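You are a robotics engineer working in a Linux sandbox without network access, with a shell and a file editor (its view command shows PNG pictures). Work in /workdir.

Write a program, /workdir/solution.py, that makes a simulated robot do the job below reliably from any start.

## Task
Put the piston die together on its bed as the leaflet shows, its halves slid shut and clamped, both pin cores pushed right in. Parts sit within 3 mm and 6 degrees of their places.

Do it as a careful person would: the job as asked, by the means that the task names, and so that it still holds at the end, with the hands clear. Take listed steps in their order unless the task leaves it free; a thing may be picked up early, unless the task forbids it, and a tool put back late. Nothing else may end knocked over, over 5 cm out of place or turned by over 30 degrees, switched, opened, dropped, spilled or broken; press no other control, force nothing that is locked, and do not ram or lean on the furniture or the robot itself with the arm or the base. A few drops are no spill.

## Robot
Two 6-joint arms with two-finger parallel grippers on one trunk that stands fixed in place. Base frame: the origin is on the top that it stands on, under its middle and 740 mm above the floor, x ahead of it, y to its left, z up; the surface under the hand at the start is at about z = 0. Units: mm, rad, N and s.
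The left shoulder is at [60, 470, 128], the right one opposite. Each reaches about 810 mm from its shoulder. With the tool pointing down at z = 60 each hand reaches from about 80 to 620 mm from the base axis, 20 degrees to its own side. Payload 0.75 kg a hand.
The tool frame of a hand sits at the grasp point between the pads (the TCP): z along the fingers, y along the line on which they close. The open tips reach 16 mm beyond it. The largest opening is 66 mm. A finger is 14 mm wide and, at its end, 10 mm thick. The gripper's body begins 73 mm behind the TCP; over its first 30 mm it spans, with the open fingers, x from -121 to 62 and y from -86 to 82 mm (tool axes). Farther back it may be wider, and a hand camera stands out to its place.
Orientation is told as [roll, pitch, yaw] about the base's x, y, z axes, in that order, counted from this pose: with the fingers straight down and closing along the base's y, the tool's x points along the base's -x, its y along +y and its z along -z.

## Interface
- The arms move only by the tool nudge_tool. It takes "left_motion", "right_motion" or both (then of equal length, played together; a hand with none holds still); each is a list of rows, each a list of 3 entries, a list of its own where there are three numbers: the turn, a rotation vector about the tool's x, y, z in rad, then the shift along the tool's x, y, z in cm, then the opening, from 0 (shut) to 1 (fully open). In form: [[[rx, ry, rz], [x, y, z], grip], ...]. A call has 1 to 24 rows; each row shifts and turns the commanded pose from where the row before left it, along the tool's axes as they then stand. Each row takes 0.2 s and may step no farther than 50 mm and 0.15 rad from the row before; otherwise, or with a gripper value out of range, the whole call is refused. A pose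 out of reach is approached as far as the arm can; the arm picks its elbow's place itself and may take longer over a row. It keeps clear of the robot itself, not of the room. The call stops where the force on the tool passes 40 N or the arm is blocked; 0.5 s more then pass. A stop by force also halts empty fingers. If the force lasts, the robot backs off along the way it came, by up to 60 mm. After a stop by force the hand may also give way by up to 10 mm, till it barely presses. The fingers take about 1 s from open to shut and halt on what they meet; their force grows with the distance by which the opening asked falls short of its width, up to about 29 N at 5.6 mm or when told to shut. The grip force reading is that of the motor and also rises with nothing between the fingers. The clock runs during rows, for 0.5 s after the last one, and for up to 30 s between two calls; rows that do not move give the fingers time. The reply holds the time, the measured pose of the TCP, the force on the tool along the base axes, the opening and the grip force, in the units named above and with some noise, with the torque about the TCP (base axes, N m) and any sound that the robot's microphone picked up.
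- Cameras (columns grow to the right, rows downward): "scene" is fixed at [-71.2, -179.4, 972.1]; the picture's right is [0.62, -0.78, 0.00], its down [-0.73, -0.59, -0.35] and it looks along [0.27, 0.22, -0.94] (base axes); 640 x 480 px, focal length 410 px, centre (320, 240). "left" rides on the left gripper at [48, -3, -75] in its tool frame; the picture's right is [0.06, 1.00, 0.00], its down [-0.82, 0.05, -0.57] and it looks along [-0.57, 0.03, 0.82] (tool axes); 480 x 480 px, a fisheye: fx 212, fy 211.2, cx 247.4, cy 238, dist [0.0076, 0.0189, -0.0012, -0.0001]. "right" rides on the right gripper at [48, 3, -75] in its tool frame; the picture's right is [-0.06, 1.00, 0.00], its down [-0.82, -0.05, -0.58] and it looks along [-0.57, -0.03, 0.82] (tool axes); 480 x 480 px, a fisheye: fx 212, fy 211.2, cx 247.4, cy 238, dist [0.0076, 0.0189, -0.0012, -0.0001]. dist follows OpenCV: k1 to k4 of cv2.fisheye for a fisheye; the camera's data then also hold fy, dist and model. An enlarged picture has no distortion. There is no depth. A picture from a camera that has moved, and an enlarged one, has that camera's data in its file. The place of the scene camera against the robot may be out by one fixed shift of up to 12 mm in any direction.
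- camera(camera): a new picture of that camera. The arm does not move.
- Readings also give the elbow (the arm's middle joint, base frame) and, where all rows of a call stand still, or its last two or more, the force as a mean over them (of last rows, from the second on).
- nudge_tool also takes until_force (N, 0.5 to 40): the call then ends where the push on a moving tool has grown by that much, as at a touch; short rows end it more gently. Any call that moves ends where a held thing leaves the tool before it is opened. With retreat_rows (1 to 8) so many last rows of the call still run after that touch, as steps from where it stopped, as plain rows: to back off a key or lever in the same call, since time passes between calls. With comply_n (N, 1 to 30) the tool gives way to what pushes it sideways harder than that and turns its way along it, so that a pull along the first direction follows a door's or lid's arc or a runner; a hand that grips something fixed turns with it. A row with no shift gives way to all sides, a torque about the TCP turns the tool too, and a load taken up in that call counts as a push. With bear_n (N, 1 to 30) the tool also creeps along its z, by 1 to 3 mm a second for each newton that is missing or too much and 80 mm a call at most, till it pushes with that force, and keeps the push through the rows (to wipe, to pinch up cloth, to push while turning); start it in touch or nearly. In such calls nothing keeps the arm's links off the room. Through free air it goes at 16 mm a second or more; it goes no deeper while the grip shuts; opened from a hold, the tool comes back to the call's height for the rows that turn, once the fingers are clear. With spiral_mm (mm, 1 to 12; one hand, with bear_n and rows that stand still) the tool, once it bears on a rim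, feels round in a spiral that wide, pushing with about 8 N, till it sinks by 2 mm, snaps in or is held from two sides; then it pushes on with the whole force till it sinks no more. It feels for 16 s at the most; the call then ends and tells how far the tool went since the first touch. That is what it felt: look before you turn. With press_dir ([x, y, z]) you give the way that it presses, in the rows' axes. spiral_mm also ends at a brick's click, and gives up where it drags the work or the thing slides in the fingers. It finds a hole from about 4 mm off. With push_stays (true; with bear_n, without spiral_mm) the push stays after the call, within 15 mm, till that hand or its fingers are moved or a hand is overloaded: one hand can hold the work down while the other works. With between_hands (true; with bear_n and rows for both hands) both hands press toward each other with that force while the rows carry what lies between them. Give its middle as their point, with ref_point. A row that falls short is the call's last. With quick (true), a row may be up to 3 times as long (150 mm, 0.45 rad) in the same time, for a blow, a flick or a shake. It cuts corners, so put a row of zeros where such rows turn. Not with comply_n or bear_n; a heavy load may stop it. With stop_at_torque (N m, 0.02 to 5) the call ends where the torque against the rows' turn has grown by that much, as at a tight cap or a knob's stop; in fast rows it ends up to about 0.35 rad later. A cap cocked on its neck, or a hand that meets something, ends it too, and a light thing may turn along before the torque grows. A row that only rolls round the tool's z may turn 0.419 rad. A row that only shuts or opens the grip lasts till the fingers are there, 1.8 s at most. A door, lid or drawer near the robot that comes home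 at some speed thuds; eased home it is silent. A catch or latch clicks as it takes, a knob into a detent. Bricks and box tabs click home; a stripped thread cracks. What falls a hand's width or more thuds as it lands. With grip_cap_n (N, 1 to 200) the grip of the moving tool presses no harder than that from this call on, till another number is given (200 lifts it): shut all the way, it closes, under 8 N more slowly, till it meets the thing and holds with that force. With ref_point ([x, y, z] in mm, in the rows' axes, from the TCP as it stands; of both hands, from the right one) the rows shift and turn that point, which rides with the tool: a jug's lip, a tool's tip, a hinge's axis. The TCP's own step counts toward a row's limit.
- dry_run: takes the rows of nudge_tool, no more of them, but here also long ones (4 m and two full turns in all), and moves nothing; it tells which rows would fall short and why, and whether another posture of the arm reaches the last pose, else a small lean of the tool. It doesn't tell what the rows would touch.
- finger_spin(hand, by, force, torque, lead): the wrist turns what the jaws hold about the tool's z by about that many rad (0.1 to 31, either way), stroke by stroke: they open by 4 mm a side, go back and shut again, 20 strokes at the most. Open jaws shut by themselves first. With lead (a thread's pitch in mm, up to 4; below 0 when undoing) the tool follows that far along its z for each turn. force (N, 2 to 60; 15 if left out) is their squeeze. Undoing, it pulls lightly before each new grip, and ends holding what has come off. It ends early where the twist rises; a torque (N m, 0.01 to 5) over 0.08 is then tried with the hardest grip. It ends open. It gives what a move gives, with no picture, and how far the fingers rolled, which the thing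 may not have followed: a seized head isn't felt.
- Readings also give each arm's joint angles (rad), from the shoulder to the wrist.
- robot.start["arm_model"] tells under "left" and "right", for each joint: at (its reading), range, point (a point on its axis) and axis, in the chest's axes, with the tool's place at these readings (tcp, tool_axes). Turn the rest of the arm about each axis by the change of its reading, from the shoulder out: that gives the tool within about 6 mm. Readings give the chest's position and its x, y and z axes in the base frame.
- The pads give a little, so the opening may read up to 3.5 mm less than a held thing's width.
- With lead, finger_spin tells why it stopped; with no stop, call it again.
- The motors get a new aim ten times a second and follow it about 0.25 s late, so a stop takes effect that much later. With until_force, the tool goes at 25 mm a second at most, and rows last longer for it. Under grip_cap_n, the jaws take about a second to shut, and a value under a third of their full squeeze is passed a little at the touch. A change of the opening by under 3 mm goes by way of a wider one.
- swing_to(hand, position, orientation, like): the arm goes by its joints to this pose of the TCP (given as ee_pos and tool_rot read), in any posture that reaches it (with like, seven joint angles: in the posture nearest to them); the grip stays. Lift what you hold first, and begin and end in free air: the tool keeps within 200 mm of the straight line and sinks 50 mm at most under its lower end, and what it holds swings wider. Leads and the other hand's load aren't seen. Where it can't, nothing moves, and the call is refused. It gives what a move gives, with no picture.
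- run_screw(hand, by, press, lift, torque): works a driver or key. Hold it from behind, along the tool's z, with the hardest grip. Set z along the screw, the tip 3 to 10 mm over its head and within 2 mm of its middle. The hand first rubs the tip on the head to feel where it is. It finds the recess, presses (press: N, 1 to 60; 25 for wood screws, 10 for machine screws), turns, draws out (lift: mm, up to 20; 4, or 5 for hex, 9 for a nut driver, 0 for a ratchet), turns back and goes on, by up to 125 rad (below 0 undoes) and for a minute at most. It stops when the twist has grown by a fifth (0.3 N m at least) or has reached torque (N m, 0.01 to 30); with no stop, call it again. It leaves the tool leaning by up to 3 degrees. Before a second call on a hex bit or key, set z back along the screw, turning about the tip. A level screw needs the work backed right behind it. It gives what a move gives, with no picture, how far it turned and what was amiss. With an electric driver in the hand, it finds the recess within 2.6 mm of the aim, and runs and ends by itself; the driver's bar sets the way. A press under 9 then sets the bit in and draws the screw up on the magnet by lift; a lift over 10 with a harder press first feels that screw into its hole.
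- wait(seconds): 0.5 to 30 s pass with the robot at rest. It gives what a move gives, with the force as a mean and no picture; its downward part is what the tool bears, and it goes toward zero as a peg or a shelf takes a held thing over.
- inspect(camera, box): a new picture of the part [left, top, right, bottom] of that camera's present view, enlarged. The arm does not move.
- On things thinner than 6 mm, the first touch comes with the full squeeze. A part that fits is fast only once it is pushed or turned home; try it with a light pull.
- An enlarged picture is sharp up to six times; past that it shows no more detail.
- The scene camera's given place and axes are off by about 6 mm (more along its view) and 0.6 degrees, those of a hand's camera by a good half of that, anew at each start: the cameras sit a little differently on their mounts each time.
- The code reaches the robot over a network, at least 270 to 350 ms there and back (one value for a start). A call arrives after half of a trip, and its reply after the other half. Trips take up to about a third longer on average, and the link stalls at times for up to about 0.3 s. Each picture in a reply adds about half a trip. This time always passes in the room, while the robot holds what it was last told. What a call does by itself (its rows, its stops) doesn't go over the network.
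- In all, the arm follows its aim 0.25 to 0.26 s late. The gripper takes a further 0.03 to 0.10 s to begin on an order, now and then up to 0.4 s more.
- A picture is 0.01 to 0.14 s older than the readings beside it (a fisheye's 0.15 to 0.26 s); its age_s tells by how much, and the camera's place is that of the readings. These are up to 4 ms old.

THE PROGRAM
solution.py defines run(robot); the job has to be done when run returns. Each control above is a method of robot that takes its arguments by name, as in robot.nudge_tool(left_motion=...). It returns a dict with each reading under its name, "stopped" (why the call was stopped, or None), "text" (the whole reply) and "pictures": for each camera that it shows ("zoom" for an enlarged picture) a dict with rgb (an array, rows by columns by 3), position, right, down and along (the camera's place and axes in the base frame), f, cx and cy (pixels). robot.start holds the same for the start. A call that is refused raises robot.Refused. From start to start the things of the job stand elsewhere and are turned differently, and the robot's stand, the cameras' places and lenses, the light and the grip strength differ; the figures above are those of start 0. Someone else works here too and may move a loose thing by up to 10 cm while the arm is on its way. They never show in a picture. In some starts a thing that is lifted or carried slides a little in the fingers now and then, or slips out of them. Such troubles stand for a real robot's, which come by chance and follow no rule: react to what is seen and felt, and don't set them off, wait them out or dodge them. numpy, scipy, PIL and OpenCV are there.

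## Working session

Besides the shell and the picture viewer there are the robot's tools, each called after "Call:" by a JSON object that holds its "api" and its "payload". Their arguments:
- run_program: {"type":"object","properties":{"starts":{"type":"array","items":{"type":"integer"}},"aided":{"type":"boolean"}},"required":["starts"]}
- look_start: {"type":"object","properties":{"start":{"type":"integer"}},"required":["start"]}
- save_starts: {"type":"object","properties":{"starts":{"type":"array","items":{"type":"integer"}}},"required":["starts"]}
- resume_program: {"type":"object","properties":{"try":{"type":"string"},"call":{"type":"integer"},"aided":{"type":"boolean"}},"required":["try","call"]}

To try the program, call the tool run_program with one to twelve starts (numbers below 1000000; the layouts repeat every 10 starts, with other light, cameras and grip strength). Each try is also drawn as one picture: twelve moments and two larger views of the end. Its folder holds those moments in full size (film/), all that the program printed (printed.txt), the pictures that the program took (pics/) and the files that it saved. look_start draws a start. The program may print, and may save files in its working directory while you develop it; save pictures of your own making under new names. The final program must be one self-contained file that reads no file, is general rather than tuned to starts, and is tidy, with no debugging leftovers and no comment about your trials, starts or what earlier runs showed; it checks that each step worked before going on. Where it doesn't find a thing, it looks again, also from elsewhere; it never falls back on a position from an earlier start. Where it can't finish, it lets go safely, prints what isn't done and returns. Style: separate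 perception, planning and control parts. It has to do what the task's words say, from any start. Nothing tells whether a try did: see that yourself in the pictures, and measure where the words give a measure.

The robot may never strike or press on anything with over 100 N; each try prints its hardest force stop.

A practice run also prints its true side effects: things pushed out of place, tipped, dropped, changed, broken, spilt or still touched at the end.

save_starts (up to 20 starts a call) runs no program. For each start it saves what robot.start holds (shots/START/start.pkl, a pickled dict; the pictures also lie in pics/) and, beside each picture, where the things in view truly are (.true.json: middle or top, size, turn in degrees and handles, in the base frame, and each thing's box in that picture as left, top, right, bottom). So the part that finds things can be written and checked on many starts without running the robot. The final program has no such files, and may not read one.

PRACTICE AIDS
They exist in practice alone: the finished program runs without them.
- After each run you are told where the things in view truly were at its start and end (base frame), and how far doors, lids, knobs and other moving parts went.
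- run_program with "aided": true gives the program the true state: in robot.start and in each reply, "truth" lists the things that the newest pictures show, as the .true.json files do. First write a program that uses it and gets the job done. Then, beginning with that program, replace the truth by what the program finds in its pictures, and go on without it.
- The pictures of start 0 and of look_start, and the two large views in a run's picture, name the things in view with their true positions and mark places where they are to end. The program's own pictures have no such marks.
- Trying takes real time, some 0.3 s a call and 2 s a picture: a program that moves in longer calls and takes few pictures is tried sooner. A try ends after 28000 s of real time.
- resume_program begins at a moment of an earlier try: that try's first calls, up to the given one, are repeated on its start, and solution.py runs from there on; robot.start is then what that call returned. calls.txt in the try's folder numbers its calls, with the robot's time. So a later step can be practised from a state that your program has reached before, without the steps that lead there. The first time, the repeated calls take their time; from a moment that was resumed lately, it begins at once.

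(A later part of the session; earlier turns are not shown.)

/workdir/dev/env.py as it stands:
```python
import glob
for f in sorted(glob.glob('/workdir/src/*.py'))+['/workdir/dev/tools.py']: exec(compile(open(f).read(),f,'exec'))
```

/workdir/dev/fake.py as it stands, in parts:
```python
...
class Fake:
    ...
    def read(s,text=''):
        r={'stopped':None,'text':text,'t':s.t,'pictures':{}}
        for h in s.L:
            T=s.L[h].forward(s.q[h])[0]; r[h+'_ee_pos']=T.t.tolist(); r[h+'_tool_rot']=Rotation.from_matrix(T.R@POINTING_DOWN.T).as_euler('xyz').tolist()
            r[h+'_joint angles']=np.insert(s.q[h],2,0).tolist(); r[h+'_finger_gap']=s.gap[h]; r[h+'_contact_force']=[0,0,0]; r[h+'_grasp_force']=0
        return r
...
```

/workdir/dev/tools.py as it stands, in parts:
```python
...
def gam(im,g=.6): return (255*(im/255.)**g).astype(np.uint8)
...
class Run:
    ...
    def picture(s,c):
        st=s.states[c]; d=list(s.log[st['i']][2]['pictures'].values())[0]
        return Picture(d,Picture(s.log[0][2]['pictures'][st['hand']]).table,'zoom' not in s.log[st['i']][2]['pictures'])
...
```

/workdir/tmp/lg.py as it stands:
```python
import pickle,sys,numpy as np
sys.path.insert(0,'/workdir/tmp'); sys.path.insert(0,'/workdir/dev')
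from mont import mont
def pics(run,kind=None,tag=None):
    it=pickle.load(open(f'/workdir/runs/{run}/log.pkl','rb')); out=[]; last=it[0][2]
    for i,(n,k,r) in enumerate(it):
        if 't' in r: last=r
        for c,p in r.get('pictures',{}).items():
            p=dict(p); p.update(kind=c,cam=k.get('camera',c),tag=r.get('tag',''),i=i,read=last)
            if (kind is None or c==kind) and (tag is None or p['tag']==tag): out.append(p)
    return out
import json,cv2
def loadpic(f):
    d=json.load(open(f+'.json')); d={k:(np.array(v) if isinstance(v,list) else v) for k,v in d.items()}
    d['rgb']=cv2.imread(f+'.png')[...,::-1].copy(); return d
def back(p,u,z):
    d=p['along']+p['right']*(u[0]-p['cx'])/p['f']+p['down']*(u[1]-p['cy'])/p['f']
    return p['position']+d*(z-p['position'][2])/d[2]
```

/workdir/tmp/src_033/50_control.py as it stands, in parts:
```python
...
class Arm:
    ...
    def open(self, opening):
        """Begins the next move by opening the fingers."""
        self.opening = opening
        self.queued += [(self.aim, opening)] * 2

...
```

```bash
cd /workdir; cat tmp/p.sh; for s in 70 72; do echo "#### $s"; grep -v '^    judge\| line \| feed \| held \|at grasp' runs/033_start$s/trace.txt | cut -c1-170 | head -70; done
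```

```text
#!/bin/bash
# p.sh run_dir first_seat last_seat
awk -v a=$2 -v b=$3 '/^== /{n=$2} n>=a&&n<=b' /workdir/runs/$1/trace.txt | cut -c1-120
#### 70
drops [1, 9, 11, 13, 15]
== 0 right side core at call 16 t=48 wall=177 cpu=40
  [17] grasp left 3.01 0.80 0.00 right side core
  [38] done [-0.24 -0.29  0.5 ] 0.50
== 1 left side core at call 38 t=118 wall=227 cpu=43
  [39] grasp left 6.46 0.24 0.00 left side core
  [48] DROP side core [226.06 207.61 108.14]
left side core: the side core slipped out of the fingers
  [54] glimpsed side core [253.42 273.12  17.31] 90.01 87.17
  [58] found side core [252.81 273.18  16.85] 93.70 87.45
  [59] grasp left 32.87 3.77 0.00 [201.49 -20.79  39.    90.  ]
  [83] grasp right 22.99 41.00 49.00 left side core
left side core: the side core slipped out of the fingers
  [99] glimpsed side core [210.17  85.29  38.98] 90.00 152.80
  [103] found side core [209.52  82.01  17.85] 78.40 -22.25
  [104] grasp left 3.84 4.97 10.00 [186.29 -16.72  15.45  90.  ]
left side core: the side core isn't where it was
  [110] glimpsed side core [200.42 114.08  15.42] 90.01 -18.38
  [114] found side core [200.03 114.05  15.47] 90.71 -19.49
  [115] grasp left 7.30 0.79 0.00 [186.29 -16.72  15.45  90.  ]
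left side core: the side core slipped out of the fingers
  [127] glimpsed side core [208.28 111.12  15.43] 90.01 -18.52
  [131] found side core [207.63 110.94  15.42] 90.05 -19.20
  [132] grasp left 5.89 0.07 0.00 [186.29 -16.72  15.45  90.  ]
left side core: the side core slipped out of the fingers
  [144] glimpsed side core [214.65 107.1   15.43] 90.01 -18.79
  [148] found side core [214.22 106.93  15.3 ] 90.08 -19.05
  [149] grasp left 6.21 0.09 0.00 [186.29 -16.72  15.45  90.  ]
left side core: the side core slipped out of the fingers
  [161] glimpsed side core [219.73 104.54  15.7 ] 90.95 -19.42
  [165] found side core [219.53 104.27  15.69] 91.26 -19.35
  [166] grasp left 21.28 42.26 49.00 left side core
left side core: the fingers missed the side core
  [177] glimpsed side core [222.85 103.27  15.56] 91.06 -20.73
  [181] found side core [222.57 102.76  15.35] 90.07 -20.63
  [182] grasp left 20.29 41.07 49.00 left side core
left side core: the side core slipped out of the fingers
== 2 wedge core at call 194 t=544 wall=1004 cpu=179
  [195] grasp left 4.71 0.38 0.00 wedge core
  [216] done [ 0.2  -0.33  0.44] 0.74
== 3 left half at call 216 t=591 wall=1054 cpu=183
  [217] grasp left 2.92 0.10 0.00 left half
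  [231] fed 8.68 [ 1.46 -1.25 -0.  ]
  [241] fed 10.75 [ 1.34 -1.88 -0.  ]
left half: the left half doesn't go in
  [246] grasp left 2.93 0.14 0.00 left half
  [261] fed 9.17 [ 2.77 -2.93 -0.  ]
  [267] fed 10.40 [ 3.48 -2.8  -0.  ]
left half: the left half doesn't go in
  [272] grasp left 12.92 0.05 0.00 left half
left half: the left half isn't where it was
  [279] glimpsed left half [239.35 165.59   0.12] 0.07 -13.90
  [279] found left half [239.35 165.59   0.12] 0.07 -13.90
  [280] grasp left 2.92 0.07 0.00 left half
  [284] look failed
  [306] fed 10.38 [ 1.35 -1.86 -0.  ]
  [312] fed 10.71 [ 2.42 -4.36  0.  ]
left half: the left half doesn't go in
  [317] grasp left 2.95 0.29 0.00 left half
left half: the left half isn't where it was
left half: the left half isn't to be seen
left half: the left half isn't to be seen
left half: the left half isn't to be seen
Not done: left half, right half, far clamp, near clamp, left pin core, right pin core, ring insert, left dowel, right dowel, foam filter, crown die, pouring cup, feeder s
end 1134.3 1859.5174386501312 {'swing_to': 1.1, 'nudge_tool': 382.7, 'camera': 125.4, 'dry_run': 94.7, 'inspect': 95.3}
#### 72
drops [2, 4, 10, 12, 14]
== 0 right side core at call 16 t=49 wall=210 cpu=45
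  [17] grasp left 3.01 0.80 0.00 right side core
  [36] done [ 0.25 -0.27  0.55] 0.65
== 1 left side core at call 36 t=117 wall=254 cpu=47
  [37] grasp left 6.71 0.09 0.00 left side core
left side core: the side core slipped out of the fingers
  [49] glimpsed side core [269.99 421.35  20.44] 0.94 1.01
  [53] found side core [270.05 421.67  19.02] 0.55 1.22
  [54] grasp left 6.76 0.55 0.00 left side core
  [71] fed 1.08 [-0.14 -0.14 -0.  ]
  [73] done [-0.14 -0.2   1.77] 0.46
== 2 wedge core at call 73 t=194 wall=360 cpu=63
  [74] grasp left 5.33 2.21 0.00 wedge core
  [82] DROP wedge core [268.73 375.17 106.09]
wedge core: the wedge core slipped out of the fingers
  [88] glimpsed wedge core [234.58 447.38   5.93] 90.02 129.25
  [92] found wedge core [236.06 444.73   4.21] 91.79 124.93
wedge core: no grasp reaches the wedge core
  [102] glimpsed wedge core [236.21 443.41   5.91] 90.00 122.42
  [106] found wedge core [236.15 444.72   4.25] 90.64 124.54
wedge core: no grasp reaches the wedge core
  [118] glimpsed wedge core [236.4  444.11   9.62] 96.39 124.94
  [122] found wedge core [235.16 445.16  18.73] 114.39 123.08
wedge core: no grasp reaches the wedge core
  [126] glimpsed wedge core [235.22 444.93  18.77] 113.80 122.45
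  [130] found wedge core [235.1  445.24  19.39] 114.90 123.07
wedge core: no grasp reaches the wedge core
  [134] glimpsed wedge core [235.21 444.89  19.35] 114.31 122.48
  [138] found wedge core [235.14 445.2   19.6 ] 115.14 122.95
wedge core: no grasp reaches the wedge core
  [148] glimpsed wedge core [234.86 444.7   19.82] 115.19 123.42
  [152] found wedge core [235.16 445.2   19.56] 114.92 122.73
wedge core: no grasp reaches the wedge core
wedge core: the wedge core isn't to be seen
== 3 left half at call 199 t=530 wall=1178 cpu=224
  [201] grasp left 3.81 0.15 0.00 left half
  [227] slid -0.14 [-1.5  6.3 -4.3]
  [229] done [ 0.89 -0.38 -0.22] 0.86
== 4 right half at call 229 t=587 wall=1251 cpu=231
  [231] grasp right 3.98 0.13 0.00 right half
  [240] DROP right half [242.87 -51.46 111.1 ]
right half: the right half slipped out of the fingers
right half: the right half isn't to be seen
right half: the right half isn't to be seen
right half: the right half isn't to be seen
right half: the right half isn't to be seen
right half: the right half isn't to be seen
right half: the right half isn't to be seen
right half: the right half isn't to be seen
Not done: right half, far clamp, near clamp, left pin core, right pin core, ring insert, left dowel, right dowel, foam filter, crown die, pouring cup, feeder sleeve
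end 2049.4 3876.639582633972 {'swing_to': 1.1, 'nudge_tool': 601.6, 'camera': 213.5, 'dry_run': 166.6, 'inspect': 48.8}
```

```bash
cd /workdir && cat > tmp/q.sh <<'E'
#!/bin/bash
# q.sh run start first last : short trace
awk -v a=$3 -v b=$4 '/^== /{n=$2} n>=a&&n<=b' /workdir/runs/$1_start$2/trace.txt | grep -v '^    judge\| line \| feed \| held \|at grasp\|glimpsed' | uniq -c | sed 's/^ *1 //; s/  */ /g' | cut -c1-130
E
chmod +x tmp/q.sh; for s in 73 75 76; do echo "#### $s"; tmp/q.sh 033 $s 0 2; done
```

```text
#### 73
drops [0, 1, 2, 5, 6]
== 0 right side core at call 16 t=46 wall=180 cpu=39
 [17] grasp left 3.00 0.76 0.00 right side core
 [26] DROP side core [279.7 294.28 100.14]
right side core: the side core slipped out of the fingers
 [38] found side core [277.29 307.16 15.08] 91.51 -178.70
 [39] grasp left 4.91 1.51 0.00 [207.14 -16.27 15.45 90. ]
right side core: the side core slipped out of the fingers
 [55] found side core [275.94 306.73 15.23] 90.08 -172.96
 [56] grasp left 3.87 0.09 0.00 [207.14 -16.27 15.45 90. ]
right side core: the side core slipped out of the fingers
 [72] found side core [285.28 305.84 15.14] 91.55 -174.53
 [73] grasp left 2.98 1.60 0.00 [207.14 -16.27 15.45 90. ]
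right side core: the side core slipped out of the fingers
 [89] found side core [295.09 305.3 14.93] 91.36 -174.93
 [90] grasp left 5.76 1.36 0.00 [207.14 -16.27 15.45 90. ]
right side core: the side core slipped out of the fingers
 [112] found side core [312.12 306.66 5.82] 90.85 -163.46
 [113] grasp left 34.03 15.73 0.00 [207.14 -16.27 15.45 90. ]
 [121] !! stopped in row 5 (left hand): the force on the tool passed its limit at 41 N (the readings are from after the stop); the
right side core: something keeps the fingers from the side core
 [129] found side core [311.75 306.7 5.75] 90.98 -145.64
 [130] grasp left 52.54 34.61 0.00 [207.14 -16.27 15.45 90. ]
right side core: something keeps the fingers from the side core
 [147] found side core [311.67 306.79 6.08] 91.07 -145.49
 [148] grasp left 47.23 34.77 0.00 [207.14 -16.27 15.45 90. ]
right side core: something keeps the fingers from the side core
== 1 left side core at call 157 t=454 wall=989 cpu=190
 [158] grasp left 3.00 0.74 0.00 left side core
 [166] DROP side core [256.87 265.3 100.44]
left side core: the side core slipped out of the fingers
 [177] found side core [257.36 239.82 -6.22] 90.04 -2.22
 [178] grasp left 2.53 0.06 0.00 [198.99 -24.42 15.45 90. ]
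left side core: the side core slipped out of the fingers
 [195] found side core [264.67 239.57 -5.7 ] 90.86 -1.76
 [196] grasp left 3.25 1.12 0.00 [198.99 -24.42 15.45 90. ]
left side core: the side core slipped out of the fingers
 [213] found side core [264.03 240.21 -6.19] 90.04 -1.61
 [214] grasp left 2.50 0.06 0.00 [198.99 -24.42 15.45 90. ]
left side core: the side core slipped out of the fingers
 [231] found side core [271.11 240.1 -5.72] 90.86 -2.26
 [232] grasp left 3.52 1.23 0.00 [198.99 -24.42 15.45 90. ]
left side core: the side core slipped out of the fingers
 [249] found side core [274.95 239.46 -6.21] 90.04 -0.26
 [250] grasp left 2.72 0.07 0.00 [198.99 -24.42 15.45 90. ]
left side core: the side core slipped out of the fingers
 [267] found side core [283.01 239.42 -5.65] 90.67 -1.10
 [268] grasp left 3.13 1.08 0.00 [198.99 -24.42 15.45 90. ]
left side core: the side core isn't where it was
 [278] found side core [185.56 252.51 -5.61] 90.90 -0.54
 [279] grasp left 4.23 1.07 0.00 [198.99 -24.42 15.45 90. ]
left side core: the side core slipped out of the fingers
== 2 wedge core at call 288 t=799 wall=1681 cpu=320
 [289] grasp left 3.28 2.97 0.00 wedge core
 [298] DROP wedge core [255.27 233.49 96.34]
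wedge core: the wedge core slipped out of the fingers
 [309] found wedge core [207.95 298.11 8.75] 90.79 0.01
 [310] grasp left 72.49 42.47 41.00 [207.14 -32.52 27.6 90. ]
 [316] !! None None left hand out of reach, approached as far as the arm can: row 1 (row 1: the arm would meet the robot's body; s
wedge core: something keeps the fingers from the wedge core
 [325] found wedge core [207.73 298.1 10.06] 91.20 1.24
 [326] grasp left 68.80 43.11 41.00 [207.14 -32.52 27.6 90. ]
 [332] !! None None left hand out of reach, approached as far as the arm can: row 2 (row 2: the arm would meet the robot's body; s
wedge core: something keeps the fingers from the wedge core
 [341] found wedge core [208.34 298.02 8.61] 90.81 -0.26
 [342] grasp left 72.98 42.46 41.00 [207.14 -32.52 27.6 90. ]
 [348] !! None None left hand out of reach, approached as far as the arm can: row 1 (row 1: the arm would meet the robot's body; s
wedge core: something keeps the fingers from the wedge core
 4 wedge core: the wedge core isn't to be seen
#### 75
drops [0, 1, 2, 6, 12, 15]
== 0 right side core at call 16 t=47 wall=187 cpu=39
 [17] grasp left 2.95 0.33 0.00 right side core
 [29] DROP side core [255.44 130.56 99.32]
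right side core: the side core slipped out of the fingers
 [92] grasp left 3.02 0.91 0.00 right side core
 [110] done [ 0.17 -0.52 0.82] 1.15
== 1 left side core at call 110 t=366 wall=773 cpu=163
 8 left side core: the side core isn't to be seen
== 2 wedge core at call 522 t=2057 wall=4327 cpu=1142
 [524] grasp left 4.93 0.59 0.00 wedge core
 [533] DROP wedge core [247.57 151.17 104.07]
wedge core: the wedge core slipped out of the fingers
 [544] found wedge core [187.98 150.7 6. ] 89.99 -165.88
 [546] grasp right 15.84 40.99 41.00 [208.06 -56.34 27.6 90. ]
wedge core: something keeps the fingers from the wedge core
 [565] found wedge core [188.08 150.71 5.99] 89.99 -165.76
 [567] grasp right 14.68 40.99 41.00 [208.06 -56.34 27.6 90. ]
 [590] grasp right 20.27 41.00 49.00 wedge core
wedge core: the wedge core isn't in its place
 [623] found wedge core [216.95 0.52 27.71] 1.30 -2.67
 [627] done [ 0.04 -0.19 1.09] 1.16
#### 76
drops [0, 2, 7, 9, 11, 12]
== 0 right side core at call 16 t=50 wall=210 cpu=43
 [17] grasp left 3.01 0.81 0.00 right side core
 [26] DROP side core [239.23 119.76 102. ]
right side core: the side core slipped out of the fingers
 [89] grasp left 2.94 0.25 0.00 right side core
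 [108] done [-0.16 0.06 1.15] 0.44
== 1 left side core at call 108 t=383 wall=825 cpu=173
 8 left side core: the side core isn't to be seen
== 2 wedge core at call 500 t=2092 wall=4410 cpu=1158
 [502] grasp left 5.08 3.25 0.00 wedge core
 [511] DROP wedge core [231.58 121.13 106.49]
wedge core: the wedge core slipped out of the fingers
 [522] found wedge core [ 94.86 206.5 6.09] 89.98 -173.44
 [524] grasp right 8.55 40.98 41.00 [214.62 -12.25 27.6 90. ]
 [542] grasp right 22.92 41.00 49.00 wedge core
wedge core: the wedge core isn't in its place
 [581] found wedge core [220.36 53.41 28.63] 1.94 -0.11
 [585] done [ 0.25 -0.4 0.8 ] 1.18
```

```bash
cd /workdir && for s in 71 74 77 78 79; do echo "#### $s"; tmp/q.sh 033 $s 0 2; done; echo 74; tmp/q.sh 033 74 7 8; echo 76;  tmp/q.sh 033 76 11 11
```

```text
#### 71
drops [0, 5, 8, 11]
== 0 right side core at call 16 t=47 wall=183 cpu=41
 [17] grasp left 2.95 0.30 0.00 right side core
 [26] DROP side core [260.58 266.55 61.71]
right side core: the side core slipped out of the fingers
 [38] found side core [259.67 278.29 19.05] 1.40 -177.66
 [39] grasp left 3.08 1.40 0.00 right side core
 [60] done [ 0.22 -0.21 0.47] 0.50
== 1 left side core at call 60 t=168 wall=285 cpu=58
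 [61] grasp left 6.54 0.37 0.00 left side core
 [80] done [-0.01 -0.08 1.45] 0.89
== 2 wedge core at call 80 t=208 wall=321 cpu=60
 [81] grasp left 5.19 1.19 0.00 wedge core
 [102] done [-0.26 0.11 0.71] 0.88
#### 74
drops [2, 5, 7, 12, 13]
== 0 right side core at call 16 t=48 wall=179 cpu=42
 [17] grasp left 3.02 0.86 0.00 right side core
 [36] done [-0.07 -0.33 0.82] 0.33
== 1 left side core at call 36 t=116 wall=224 cpu=45
 [37] grasp left 6.61 0.19 0.00 left side core
 [57] done [-0.02 0. 1.71] 0.28
== 2 wedge core at call 57 t=160 wall=261 cpu=49
 [58] grasp left 5.01 0.79 0.00 wedge core
 [66] DROP wedge core [266.73 368.79 50.83]
wedge core: the wedge core slipped out of the fingers
 [77] found wedge core [266.58 368.2 19.75] 1.10 0.62
 [78] grasp left 5.05 1.10 0.00 wedge core
 [105] done [-0.01 0.37 1.05] 0.88
#### 77
drops [1, 3, 5, 9, 12]
== 0 right side core at call 16 t=49 wall=182 cpu=37
 [17] grasp left 4.50 0.11 0.00 right side core
 [42] done [-0.3 -0.15 0.97] 0.66
== 1 left side core at call 42 t=123 wall=231 cpu=41
 [43] grasp left 7.62 0.39 0.00 left side core
 [53] DROP side core [217.98 72.81 105.71]
left side core: the side core slipped out of the fingers
 [64] found side core [216.91 92.3 -6.35] 90.07 -13.01
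 [65] grasp left 3.99 10.07 10.00 [ 191.13 -124.1 15.45 90. ]
left side core: the side core slipped out of the fingers
 [81] found side core [220.61 91.03 -5.98] 91.47 -11.58
 [82] grasp left 6.72 11.50 10.00 [ 191.13 -124.1 15.45 90. ]
left side core: the side core slipped out of the fingers
 [98] found side core [221.8 89.87 -6.36] 90.08 -10.90
 [99] grasp left 4.00 10.08 10.00 [ 191.13 -124.1 15.45 90. ]
left side core: the side core slipped out of the fingers
 [115] found side core [227.2 88.38 -6.31] 90.07 -8.86
 [116] grasp left 4.10 10.07 10.00 [ 191.13 -124.1 15.45 90. ]
left side core: the side core slipped out of the fingers
 [132] found side core [232.72 87.1 -6.3 ] 90.06 -5.38
 [133] grasp left 3.92 10.06 10.00 [ 191.13 -124.1 15.45 90. ]
left side core: the side core slipped out of the fingers
 [149] found side core [234.78 86.8 -6.3 ] 90.06 -3.67
 [150] grasp left 3.93 10.06 10.00 [ 191.13 -124.1 15.45 90. ]
left side core: the side core slipped out of the fingers
 [166] found side core [239.94 86.26 -6.25] 90.58 -2.06
 [167] grasp left 5.71 10.61 10.00 [ 191.13 -124.1 15.45 90. ]
left side core: the side core slipped out of the fingers
== 2 wedge core at call 176 t=500 wall=984 cpu=183
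 [177] grasp left 5.75 3.01 0.00 wedge core
 [202] done [ 0.03 -1.3 0.73] 2.44
#### 78
drops [0, 1, 2, 3, 10]
== 0 right side core at call 16 t=49 wall=194 cpu=39
 [17] grasp left 4.76 0.24 0.00 right side core
 [26] DROP side core [240.79 115.35 98.23]
right side core: the side core slipped out of the fingers
 [38] found side core [219.88 78.05 16.5 ] 92.95 106.86
 [39] grasp left 58.28 13.05 10.00 [ 196.65 -116.35 39. 90. ]
 [45] !! stopped in row 5 (left hand): the force on the tool passed its limit at 40 N (the readings are from after the stop); the 
right side core: something keeps the fingers from the side core
 [53] found side core [219.74 78.14 16.69] 93.26 107.19
 [54] grasp left 59.04 13.37 10.00 [ 196.65 -116.35 39. 90. ]
 [59] !! stopped in row 7 (left hand): the force on the tool passed its limit at 41 N (the readings are from after the stop); the 
right side core: something keeps the fingers from the side core
 [67] found side core [219.89 78.05 16.47] 93.31 106.82
 [68] grasp left 58.01 13.39 10.00 [ 196.65 -116.35 39. 90. ]
 [74] !! stopped in row 7 (left hand): the force on the tool passed its limit at 44 N (the readings are from after the stop); the 
right side core: something keeps the fingers from the side core
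 [82] found side core [219.91 78.07 16.59] 93.00 106.84
 [83] grasp left 58.23 13.09 10.00 [ 196.65 -116.35 39. 90. ]
 [88] !! stopped in row 7 (left hand): the force on the tool passed its limit at 43 N (the readings are from after the stop); the 
right side core: something keeps the fingers from the side core
 [99] found side core [219.86 78.09 16.27] 93.72 107.54
 [100] grasp left 58.91 13.88 10.00 [ 196.65 -116.35 39. 90. ]
 [106] !! stopped in row 6 (left hand): the force on the tool passed its limit at 44 N (the readings are from after the stop); the
right side core: something keeps the fingers from the side core
 [159] grasp left 4.84 0.78 0.00 right side core
 [186] done [0.16 0.05 0.43] 0.26
== 1 left side core at call 186 t=615 wall=1375 cpu=281
 8 left side core: the side core isn't to be seen
== 2 wedge core at call 594 t=2337 wall=4566 cpu=1243
 [596] grasp left 6.01 1.14 0.00 wedge core
 [609] DROP wedge core [233.85 130.97 107.81]
wedge core: the wedge core slipped out of the fingers
 [619] found wedge core [210.26 204.41 5.83] 90.02 14.15
 [620] grasp left 37.01 41.02 41.00 [ 196.65 -116.3 27.6 90. ]
 [641] grasp right 23.22 41.00 49.00 wedge core
wedge core: the wedge core isn't in its place
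 [678] found wedge core [207.55 -46.14 27.47] 1.24 2.28
 [682] done [ 0.25 -0.25 0.88] 0.95
#### 79
drops [2, 5, 8, 12]
== 0 right side core at call 16 t=49 wall=179 cpu=39
 [17] grasp left 2.93 0.20 0.00 right side core
 [36] done [ 0.11 -0.32 0.53] 0.38
== 1 left side core at call 36 t=114 wall=224 cpu=42
 [37] grasp left 6.24 0.15 0.00 left side core
 [59] done [ 0.09 -0.09 -0.37] 0.22
== 2 wedge core at call 59 t=154 wall=263 cpu=46
 [60] grasp left 5.09 1.31 0.00 wedge core
 [71] DROP wedge core [230.42 137.41 105.55]
wedge core: the wedge core slipped out of the fingers
 [82] found wedge core [225.89 126.21 5.25] 90.64 103.45
wedge core: no grasp reaches the wedge core
 [90] found wedge core [225.9 126.24 5.39] 90.43 104.04
wedge core: no grasp reaches the wedge core
 [98] found wedge core [225.92 126.22 5.27] 90.59 104.00
wedge core: no grasp reaches the wedge core
 [106] found wedge core [225.9 126.21 5.23] 90.55 103.88
wedge core: no grasp reaches the wedge core
 3 wedge core: the wedge core isn't to be seen
74
== 7 left pin core at call 204 t=479 wall=664 cpu=95
 [205] grasp left 8.63 0.24 0.00 left pin core
 [213] DROP pin core [162.31 330.65 49.66]
left pin core: the pin core slipped out of the fingers
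 [242] found pin core [229.05 343.04 11.36] 88.87 127.69
 [243] grasp left 10.53 8.87 10.00 left pin core
 [248] !! stopped in row 6 (left hand): the force on the tool passed its limit at 59 N (the readings are from after the stop); the
left pin core: something keeps the fingers from the pin core
 [260] found pin core [229.62 343.04 10.86] 89.97 128.01
 [261] grasp left 11.11 9.97 10.00 left pin core
 [266] !! stopped in row 6 (left hand): the force on the tool passed its limit at 61 N (the readings are from after the stop); the
left pin core: something keeps the fingers from the pin core
 [322] grasp right 1.84 0.54 0.00 [ 262. -146.54 10.8 90. ]
 [333] look failed
 [335] look failed
 [337] look failed
 [342] grasp left 14.33 32.00 32.00 left pin core
 [372] done [-0.15 2.65 0.04] 2.31
 [375] pressed [-0.27 1.17 -0.12] [-2.5 5.2 0. ]
 [378] done [-0.15 0.74 0.02] 2.27
== 8 right pin core at call 378 t=956 wall=1642 cpu=276
 8 right pin core: the pin core isn't to be seen
76
== 11 right dowel at call 968 t=3086 wall=5249 cpu=1302
 [969] grasp right 3.74 1.09 0.00 right dowel
 [979] DROP dowel [ 217.34 -334.05 107.62]
right dowel: the dowel slipped out of the fingers
 [989] found dowel [ 251.82 -303.73 4.9 ] 90.02 6.36
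 [990] grasp right 20.83 41.02 49.00 right dowel
right dowel: something keeps the fingers from the dowel
 6 right dowel: the dowel isn't to be seen
```

```bash
cd /workdir && cat > tmp/slips.py <<'E'
import glob,pickle,os,re,numpy as np
for d in sorted(glob.glob('/workdir/runs/0*')):
    if not os.path.exists(d+'/log.pkl'): continue
    try: items=pickle.load(open(d+'/log.pkl','rb'))
    except Exception as e: continue
    for i,(n,k,r) in enumerate(items):
        if n=='nudge_tool' and 'left the tool' in str(r.get('stopped')):
            h='left' if 'left_motion' in k else 'right'
            # last shut
            j=max([j for j in range(i) if 'grip_cap_n' in items[j][1]],default=0); p=np.array(r[h+'_ee_pos']); q=np.array(items[j][2][h+'_ee_pos'])
            print(os.path.basename(d),i,r.get('tag'),'calls since shut',i-j,'dt %.1f'%(r['t']-items[j][2]['t']),'rise %.0f'%(p[2]-q[2]),'away %.0f'%np.linalg.norm((p-q)[:2]),'gap0 %.1f'%items[j][2][h+'_finger_gap'],str(r['stopped'])[:22])
E
python tmp/slips.py; ls runs | wc -l; ls runs/*/log.pkl | wc -l
```

```text
031_start53 49 left side core calls since shut 2 dt 4.1 rise 76 away 13 gap0 10.5 stopped in row 12 (lef
031_start53 196 left pin core calls since shut 2 dt 4.5 rise 104 away 36 gap0 20.9 stopped in row 14 (lef
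031_start54 244 ring insert calls since shut 18 dt 38.8 rise 73 away 329 gap0 50.6 stopped in row 4 (left
031_start60 90 left half calls since shut 2 dt 4.6 rise 81 away 39 gap0 12.2 stopped in row 14 (lef
033_start70 93 left side core calls since shut 3 dt 8.9 rise 49 away 61 gap0 34.7 stopped in row 6 (righ
033_start70 123 left side core calls since shut 2 dt 2.8 rise 10 away 3 gap0 33.0 stopped in row 5 (left
033_start70 140 left side core calls since shut 2 dt 2.0 rise 8 away 4 gap0 32.2 stopped in row 1 (left
033_start70 157 left side core calls since shut 2 dt 3.2 rise 12 away 3 gap0 34.5 stopped in row 5 (left
033_start70 172 left side core calls since shut 17 dt 45.3 rise 5 away 10 gap0 34.5 stopped in row 2 (left
033_start70 193 left side core calls since shut 2 dt 3.4 rise 10 away 2 gap0 33.3 stopped in row 5 (left
033_start72 46 left side core calls since shut 2 dt 4.0 rise 75 away 9 gap0 10.4 stopped in row 12 (lef
033_start73 47 right side core calls since shut 2 dt 2.7 rise 12 away 3 gap0 33.4 stopped in row 5 (left
033_start73 64 right side core calls since shut 2 dt 2.9 rise 9 away 2 gap0 33.1 stopped in row 5 (left
033_start73 81 right side core calls since shut 2 dt 2.8 rise 11 away 3 gap0 33.8 stopped in row 5 (left
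033_start73 98 right side core calls since shut 2 dt 2.8 rise 10 away 2 gap0 32.9 stopped in row 5 (left
033_start73 186 left side core calls since shut 2 dt 3.0 rise 10 away 3 gap0 33.2 stopped in row 5 (left
033_start73 204 left side core calls since shut 2 dt 3.1 rise 12 away 2 gap0 34.2 stopped in row 6 (left
033_start73 222 left side core calls since shut 2 dt 2.7 rise 10 away 2 gap0 33.9 stopped in row 5 (left
033_start73 240 left side core calls since shut 2 dt 2.9 rise 12 away 3 gap0 34.2 stopped in row 6 (left
033_start73 258 left side core calls since shut 2 dt 2.8 rise 10 away 3 gap0 33.8 stopped in row 5 (left
033_start73 287 left side core calls since shut 2 dt 2.8 rise 13 away 3 gap0 33.2 stopped in row 6 (left
033_start76 1443 pouring cup calls since shut 4 dt 14.1 rise 105 away 346 gap0 40.9 stopped in row 5 (righ
033_start77 73 left side core calls since shut 2 dt 2.7 rise 11 away 2 gap0 34.5 stopped in row 5 (left
033_start77 90 left side core calls since shut 2 dt 3.0 rise 11 away 3 gap0 33.4 stopped in row 6 (left
033_start77 107 left side core calls since shut 2 dt 2.7 rise 11 away 3 gap0 32.7 stopped in row 4 (left
033_start77 124 left side core calls since shut 2 dt 2.7 rise 10 away 2 gap0 33.0 stopped in row 4 (left
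033_start77 141 left side core calls since shut 2 dt 3.1 rise 11 away 2 gap0 34.6 stopped in row 6 (left
033_start77 158 left side core calls since shut 2 dt 2.6 rise 9 away 2 gap0 32.2 stopped in row 4 (left
033_start77 175 left side core calls since shut 2 dt 2.7 rise 10 away 2 gap0 33.2 stopped in row 4 (left
67
51
```

```bash
cd /workdir && cat dev/tools.py tmp/v.py; python - <<'E'
import pickle
for s,a,b in ((75,29,45),(76,26,42),(78,106,122),(77,0,0)):
    S=pickle.load(open(f'/workdir/runs/033_start{s}/states.pkl','rb')); print(s,[(c,S[c]['hand'][0],S[c]['tool'][0].round().tolist()) for c in S if a<=c<=b])
E
for s in 77 78; do tmp/q.sh 033 $s 3 3; done
```

```text
import sys,glob,inspect as _i
sys.path.insert(0,'/workdir/tmp')
from lg import pics,loadpic,mont
np.set_printoptions(precision=2,suppress=True,linewidth=170)
def campose(d):
    R=np.array([d['right'],d['down'],d['along']]).T; u,_,v=np.linalg.svd(R); return Pose(d['position'],u@v)
def overlay(ps,scale=1,crop=None):
    im=np.ascontiguousarray(cv2.resize(ps.picture.rgb,None,fx=scale,fy=scale,interpolation=cv2.INTER_CUBIC))
    hit=((ps.trust>0.1)&(np.abs(ps.misses())<1.3)).any(1) if hasattr(ps,'trust') and len(ps) else np.zeros(len(ps),bool)
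    for u,h in zip(ps.pixels(),hit):
        x,y=np.rint((u+.5)*scale-.5).astype(int); im[max(y,0):y+(2 if scale>1 else 1),max(x,0):x+(2 if scale>1 else 1)]=(0,255,0) if h else (255,0,255)
    if crop: im=im[crop[1]*scale:crop[3]*scale,crop[0]*scale:crop[2]*scale]
    return im
def aim(picture,camera,bodies,reach):
    ps=EdgePoints(picture,camera,bodies); sh=best_shift(ps,reach); c=ps.pixels().mean(0)
    a,b=picture.rays([c,c+sh]); camera.pose=Pose(camera.pose.t,camera.pose.R@turn(np.cross(b,a))); return sh
class Shape:
    def __init__(s,fn,free=None,fixed=(),**kw):
        s.fn=fn; s.p={k:float(v.default) for k,v in _i.signature(fn).parameters.items()}; s.p.update(kw); s.p0=dict(s.p)
        s.free=[k for k in (free if free is not None else s.p) if k not in fixed]; s.users=[]; s.build()
    def build(s):
        s.mesh=Mesh(s.fn(**s.p))
        for b in s.users: b.mesh=s.mesh
    def body(s,pl,**k): b=Body(s.mesh,pl,**k); s.users.append(b); return b
def shapefit(views,shapes,reaches=(6,4,3,3),spacing=4,sig=2.0):
    for reach in reaches:
        sets=[EdgePoints(*v,spacing) for v in views]; sets=[p for p in sets if len(p)]
        for p in sets: p.search(reach)
        D={}
        for s in shapes:
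            for k in s.free:
                m=Mesh(s.fn(**{**s.p,k:s.p[k]+.002}))
                D[s,k]=(m.points-s.mesh.points)/.002 if m.points.shape==s.mesh.points.shape else print('topology',k) or s.mesh.points*0
        keys=list(D); delta=np.zeros(len(keys)); dl=[]
        for p in sets:
            d=np.zeros((len(keys),len(p),3))
            for j,(s,k) in enumerate(keys):
                for n,b in enumerate(p.bodies):
                    if b in s.users:
                        o=p.owner==n; e=s.mesh.edges[p.edge[o]]; f=p.fraction[o][:,None]; d[j,o]=D[s,k][e[:,0]]*(1-f)+D[s,k][e[:,1]]*f
            dl.append(d)
        for blur in np.geomspace(reach/2,max(.8,reach/8),5):
            terms=[(p.slopes(),*p.pull(blur)) for p in sets]
            free=list({pl:None for sl,_,_ in terms for pl in sl}); n=6*len(free); N=n+len(keys); A=np.zeros((N,N)); v=np.zeros(N)
            for p,d,(sl,w,way) in zip(sets,dl,terms):
                J=np.zeros((len(p),N))
                for pl,b in sl.items(): i=free.index(pl)*6; J[:,i:i+6]=b
                seen=p.in_camera(); here=p.picture.project(seen)
                g=np.stack([((p.picture.project(seen+.01*a)-here)*p.normal).sum(1) for a in np.eye(3)],1)*100@p.camera.pose.R.T
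                for m in np.unique(p.owner): g[p.owner==m]=g[p.owner==m]@p.bodies[m].pose.R
                J[:,n:]=(d*g).sum(2).T; w=w/max(blur,1)**2
                A+=J.T@(J*w[:,None]); v+=J.T@(w*way)
            for i,pl in enumerate(free): A[6*i:6*i+6,6*i:6*i+6]+=pl.information; v[6*i:6*i+6]+=pl.information@pl.prior.minus(pl.pose)
            for j,(s,k) in enumerate(keys): A[n+j,n+j]+=sig**-2; v[n+j]+=(s.p0[k]-s.p[k]-delta[j])/sig**2
            C=np.linalg.inv(A); st=C@v
            for i,pl in enumerate(free): pl.pose=pl.pose.stepped(st[6*i:6*i+6])
            delta+=st[n:]
            for p,d in zip(sets,dl): p.local=p.local+np.einsum('j,jnk->nk',st[n:],d)
        for j,(s,k) in enumerate(keys): s.p[k]+=delta[j]
        for s in shapes: s.build()
    sd=np.sqrt(np.diag(C))[n:]
    for s in shapes: print(s.fn.__name__,', '.join(f'{k}={s.p[k]:.2f}'+('?' if sd[j]>.25 else '') for j,(t,k) in enumerate(keys) if t is s))
    return sets
def mosaic(run,scale=5):
    Z=pics(run,'zoom','mosaic'); S=[p for p in pics(run,'scene')][-1]
    im=cv2.resize(S['rgb'],None,fx=scale,fy=scale,interpolation=cv2.INTER_CUBIC)
    for z in Z:
        x0=int(round(S['cx']*scale-z['cx'])); y0=int(round(S['cy']*scale-z['cy'])); im[y0:y0+480,x0:x0+640]=z['rgb']
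    d=dict(S); d.update(rgb=im,f=Z[0]['f'],cx=S['cx']*scale,cy=S['cy']*scale); return d
def crop(d,P,half,cam=None,out=480):
    pc=Picture({**d,'rgb':d['rgb'][:8,:8]}); cam=cam or campose(d); q=cam.inverse(np.array([P],float)); u=pc.project(q)[0]; h=half*d['f']/q[0,2]
    s=out/(2*h); M=np.array([[s,0,-s*(u[0]-h)],[0,s,-s*(u[1]-h)]]); return cv2.warpAffine(d['rgb'],M,(out,out),flags=cv2.INTER_CUBIC)
def gam(im,g=.6): return (255*(im/255.)**g).astype(np.uint8)
def tool(s,h): return Pose(s[h+'_ee_pos'],Rotation.from_euler('xyz',s[h+'_tool_rot']).as_matrix()@np.diag([-1.,1,-1]))
def fingers(FS,gap,pl,matched=True):
    out=[]
    for m in (Pose(),MIRROR):
        o=m@Pose([0,gap/2,0]); out+=[FS.body(pl,offset=o,matched=matched),Body(KN,pl,False,o)]
    return out+[Body(PALM,pl,False)]
import pickle
class _Lazy(dict):
    def __getitem__(s,k): return cv2.imdecode(dict.__getitem__(s,'png'),1) if k=='rgb' else dict.__getitem__(s,k)
def load_log(d):
    L=pickle.load(open(d+'/log.pkl','rb'))
    for f in glob.glob(d+'/logpics*.pkl'):
        for i,ps in pickle.load(open(f,'rb')).items():
            for c,p in ps.items(): L[i][2]['pictures'][c]=_Lazy(L[i][2]['pictures'][c],png=p)
    return L
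class Run:
    def __init__(s,n,start="*"):
        s.dir=glob.glob(f"/workdir/runs/{n:03d}_start{start}")[0]; s.log=load_log(s.dir); s.states=pickle.load(open(s.dir+'/states.pkl','rb'))
    def picture(s,c):
        st=s.states[c]; d=list(s.log[st['i']][2]['pictures'].values())[0]
        return Picture(d,Picture(s.log[0][2]['pictures'][st['hand']]).table,'zoom' not in s.log[st['i']][2]['pictures'])
    def view(s,c,shapes={},spread=(2,2,2,3,3,3),shared=None):
        """picture, camera, bodies; things free; shared: dict idx->Placement"""
        st=s.states[c]; cam=Placement(Pose(*st['cam']),(2,2,2,1,1,1)); out=[]
        def mk(name,pl,**k): return shapes[name].body(pl,**k) if name in shapes else Body(KINDS[name].mesh,pl,**k)
        for idx,name,p,_ in st['things']:
            pl=Placement(Pose(*p),None if name=='bed' else FIXED if name in SEATS else spread)
            if shared is not None: pl=shared.setdefault(idx,pl)
            out.append(mk(name,pl))
        if st['held']: out.append(mk(st['held'][0],Placement(Pose(*st['held'][1]),spread)))
        return s.picture(c),cam,out+gripper_bodies(cam,cam.pose.inverse@Pose(*st['tool']),st['gap'])
def sheet(sets,cols=4,size=440,g=.7):
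    ims=[]
    for p in sets:
        q=copy.copy(p); q.picture=copy.copy(p.picture); q.picture.rgb=gam(p.picture.rgb,g); im=overlay(q,1); ims.append(im if im.shape[0]==im.shape[1]==size else cv2.resize(im[:,(im.shape[1]-im.shape[0])//2:][:,:im.shape[0]],(size,size),interpolation=cv2.INTER_AREA))
    while len(ims)%cols: ims.append(ims[0]*0)
    cv2.imwrite('/workdir/tmp/m.png',np.vstack([np.hstack(ims[i:i+cols]) for i in range(0,len(ims),cols)])[...,::-1])
# v.py RUN[:start] calls... : raw + dotted overlay, enlarged 
import sys; exec(open('/workdir/dev/env.py').read())
a=sys.argv[1].split(':'); R=Run(int(a[0]),*(a[1:])); ims=[]
for c in sys.argv[2:]:
    c,*cr=map(int,c.split(',')); x,y,s=cr or (0,0,480)
    v=R.view(c)
    for b in v[2]: b.placement.information=None
    v[1].information=None
    ps=fit([v],(3,),7)[0]; k=640/s
    im=cv2.resize(gam(v[0].rgb,.65)[y:y+s,x:x+s],(640,640),interpolation=cv2.INTER_CUBIC)
    for u in ps.pixels(): cv2.circle(im,tuple(np.rint((u+.5-[x,y])*k-.5).astype(int).tolist()),1,(0,255,0),-1)
    cv2.putText(im,str(c),(4,16),0,.5,(255,255,0),1); ims.append(im)
n=min(len(ims),2 if len(ims)<=4 else 3)
while len(ims)%n: ims.append(ims[0]*0)
cv2.imwrite('/workdir/tmp/m.png',np.vstack([np.hstack(ims[i:i+n]) for i in range(0,len(ims),n)])[...,::-1])
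75 [(37, 'l', [238.0, 65.0, 168.0]), (40, 'l', [239.0, 67.0, 174.0]), (43, 'l', [230.0, 98.0, 170.0])]
76 [(34, 'l', [223.0, 56.0, 170.0]), (37, 'l', [224.0, 57.0, 169.0]), (40, 'l', [222.0, 95.0, 171.0])]
78 [(110, 'l', [214.0, 77.0, 170.0]), (113, 'l', [213.0, 77.0, 170.0]), (116, 'l', [216.0, 104.0, 171.0]), (119, 'l', [200.0, 178.0, 170.0]), (122, 'l', [341.0, 92.0, 168.0])]
77 []
== 3 left half at call 202 t=552 wall=1033 cpu=186
 [203] grasp left 2.94 0.23 0.00 left half
 [210] look failed
 [211] DROP left half [237.51 59.58 102.17]
left half: the left half slipped out of the fingers
 7 left half: the left half isn't to be seen
Not done: left half, right half, far clamp, near clamp, left pin core, right pin core, ring insert, left dowel, right dowel, foam 
end 1836.3 3579.9604568481445 {'swing_to': 1.2, 'nudge_tool': 492.3, 'camera': 190.6, 'dry_run': 203.0, 'inspect': 51.7}
== 3 left half at call 682 t=2532 wall=4707 cpu=1273
 [684] grasp left 2.91 0.04 0.00 left half
 [693] DROP left half [251.79 82.42 104.11]
left half: the left half slipped out of the fingers
 7 left half: the left half isn't to be seen
Not done: left half, right half, far clamp, near clamp, left pin core, right pin core, ring insert, left dowel, right dowel, foam 
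end 3653.8 5699.914477348328 {'swing_to': 1.2, 'nudge_tool': 821.4, 'camera': 340.6, 'dry_run': 427.7, 'inspect': 51.4}
```

```bash
cd /workdir && cat dev/env.py && cat > tmp/raw.py <<'E'
# raw.py RUN start:call ... : plain pictures
import sys; exec(open('/workdir/dev/env.py').read())
ims=[]; Rs={}
for a in sys.argv[2:]:
    s,c=a.split(':'); R=Rs.setdefault(s,None) or Run(int(sys.argv[1]),s); Rs[s]=R; c=min(R.states,key=lambda k:abs(k-int(c)))
    im=np.ascontiguousarray(cv2.resize(gam(R.picture(c).rgb,.8),(480,480))); cv2.putText(im,f'{s}:{c}',(4,16),0,.5,(255,255,0),1); ims.append(im)
n=3 if len(ims)>4 else 2
while len(ims)%n: ims.append(ims[0]*0)
cv2.imwrite('/workdir/tmp/m.png',np.vstack([np.hstack(ims[i:i+n]) for i in range(0,len(ims),n)])[...,::-1])
E
OMP_NUM_THREADS=1 python tmp/raw.py 33 75:43 76:40 78:119 72:248 77:222 78:703
```

```text
import glob
for f in sorted(glob.glob('/workdir/src/*.py'))+['/workdir/dev/tools.py']: exec(compile(open(f).read(),f,'exec'))
```

View /workdir/tmp/m.png

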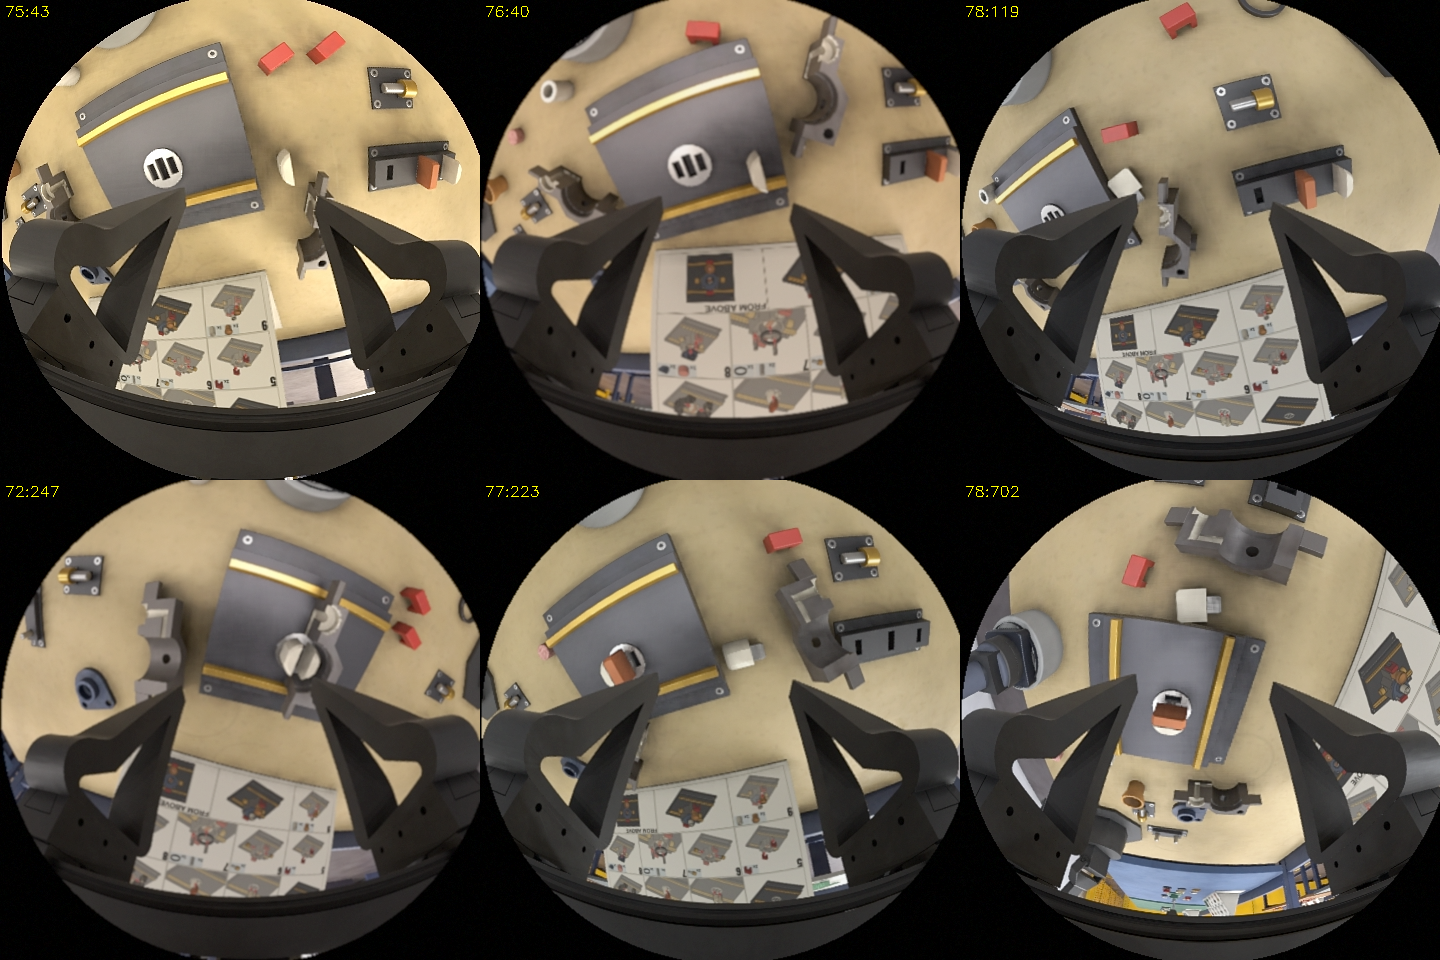

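```bash
cd /workdir && awk '/^== 1 /,/^== 2 /' runs/033_start70/trace.txt | sed -n 4,32p | cut -c1-150; python - <<'E'
import pickle
S=pickle.load(open(f'/workdir/runs/033_start70/states.pkl','rb')); print([c for c in S if 80<c<100])
S=pickle.load(open(f'/workdir/runs/033_start74/states.pkl','rb')); print([c for c in S if 240<c<262])
E
OMP_NUM_THREADS=1 python tmp/raw.py 33 70:88 70:91 70:103 74:245 74:247 76:994
```

```text
  [48] DROP side core [226.06 207.61 108.14]
left side core: the side core slipped out of the fingers
  [54] glimpsed side core [253.42 273.12  17.31] 90.01 87.17
  [58] found side core [252.81 273.18  16.85] 93.70 87.45
  [59] grasp left 32.87 3.77 0.00 [201.49 -20.79  39.    90.  ]
  [65] at grasp [-1.85  0.31  0.19]
  [67] at grasp [ 1.76  1.04 -0.93]
  [68] at grasp [ 0.6   0.17 -0.28]
  [70] held True  [-0.14  0.3   0.03] [ 0.04 -1.21 -0.39] 34.6
  [74] held True  [-0.62 -0.17  0.64] [-0.25  1.44  0.2 ] 34.6
  [76] line 5.53 [ 0.41 -0.01  0.  ] 0.53
  [77] feed -1.02 [-0.72  0.89  0.  ] [ 0.1 -1.1  6. ]
  [78] feed -0.69 [-0.15  0.09  0.  ] [ 1.1 -0.8  9.3]
  [83] grasp right 22.99 41.00 49.00 left side core
  [89] at grasp [ 0.62 -0.48 -0.01]
  [91] held True  [-0.03  0.01  0.26] [0.06 1.43 0.04] 34.7
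  [93] !! stopped in row 6 (right hand): the held thing left the tool; the commanded pose is now the measured one None right joints allow a turn about
left side core: the side core slipped out of the fingers
  [99] glimpsed side core [210.17  85.29  38.98] 90.00 152.80
  [103] found side core [209.52  82.01  17.85] 78.40 -22.25
  [104] grasp left 3.84 4.97 10.00 [186.29 -16.72  15.45  90.  ]
left side core: the side core isn't where it was
  [110] glimpsed side core [200.42 114.08  15.42] 90.01 -18.38
  [114] found side core [200.03 114.05  15.47] 90.71 -19.49
  [115] grasp left 7.30 0.79 0.00 [186.29 -16.72  15.45  90.  ]
  [120] at grasp [-0.66  0.21  0.12]
  [123] !! stopped in row 5 (left hand): the held thing left the tool; the commanded pose is now the measured one None left joints allow a turn about 
left side core: the side core slipped out of the fingers
  [127] glimpsed side core [208.28 111.12  15.43] 90.01 -18.52
[86, 88, 91, 99]
[241, 242, 245, 247, 252, 255, 256, 259, 260]
```

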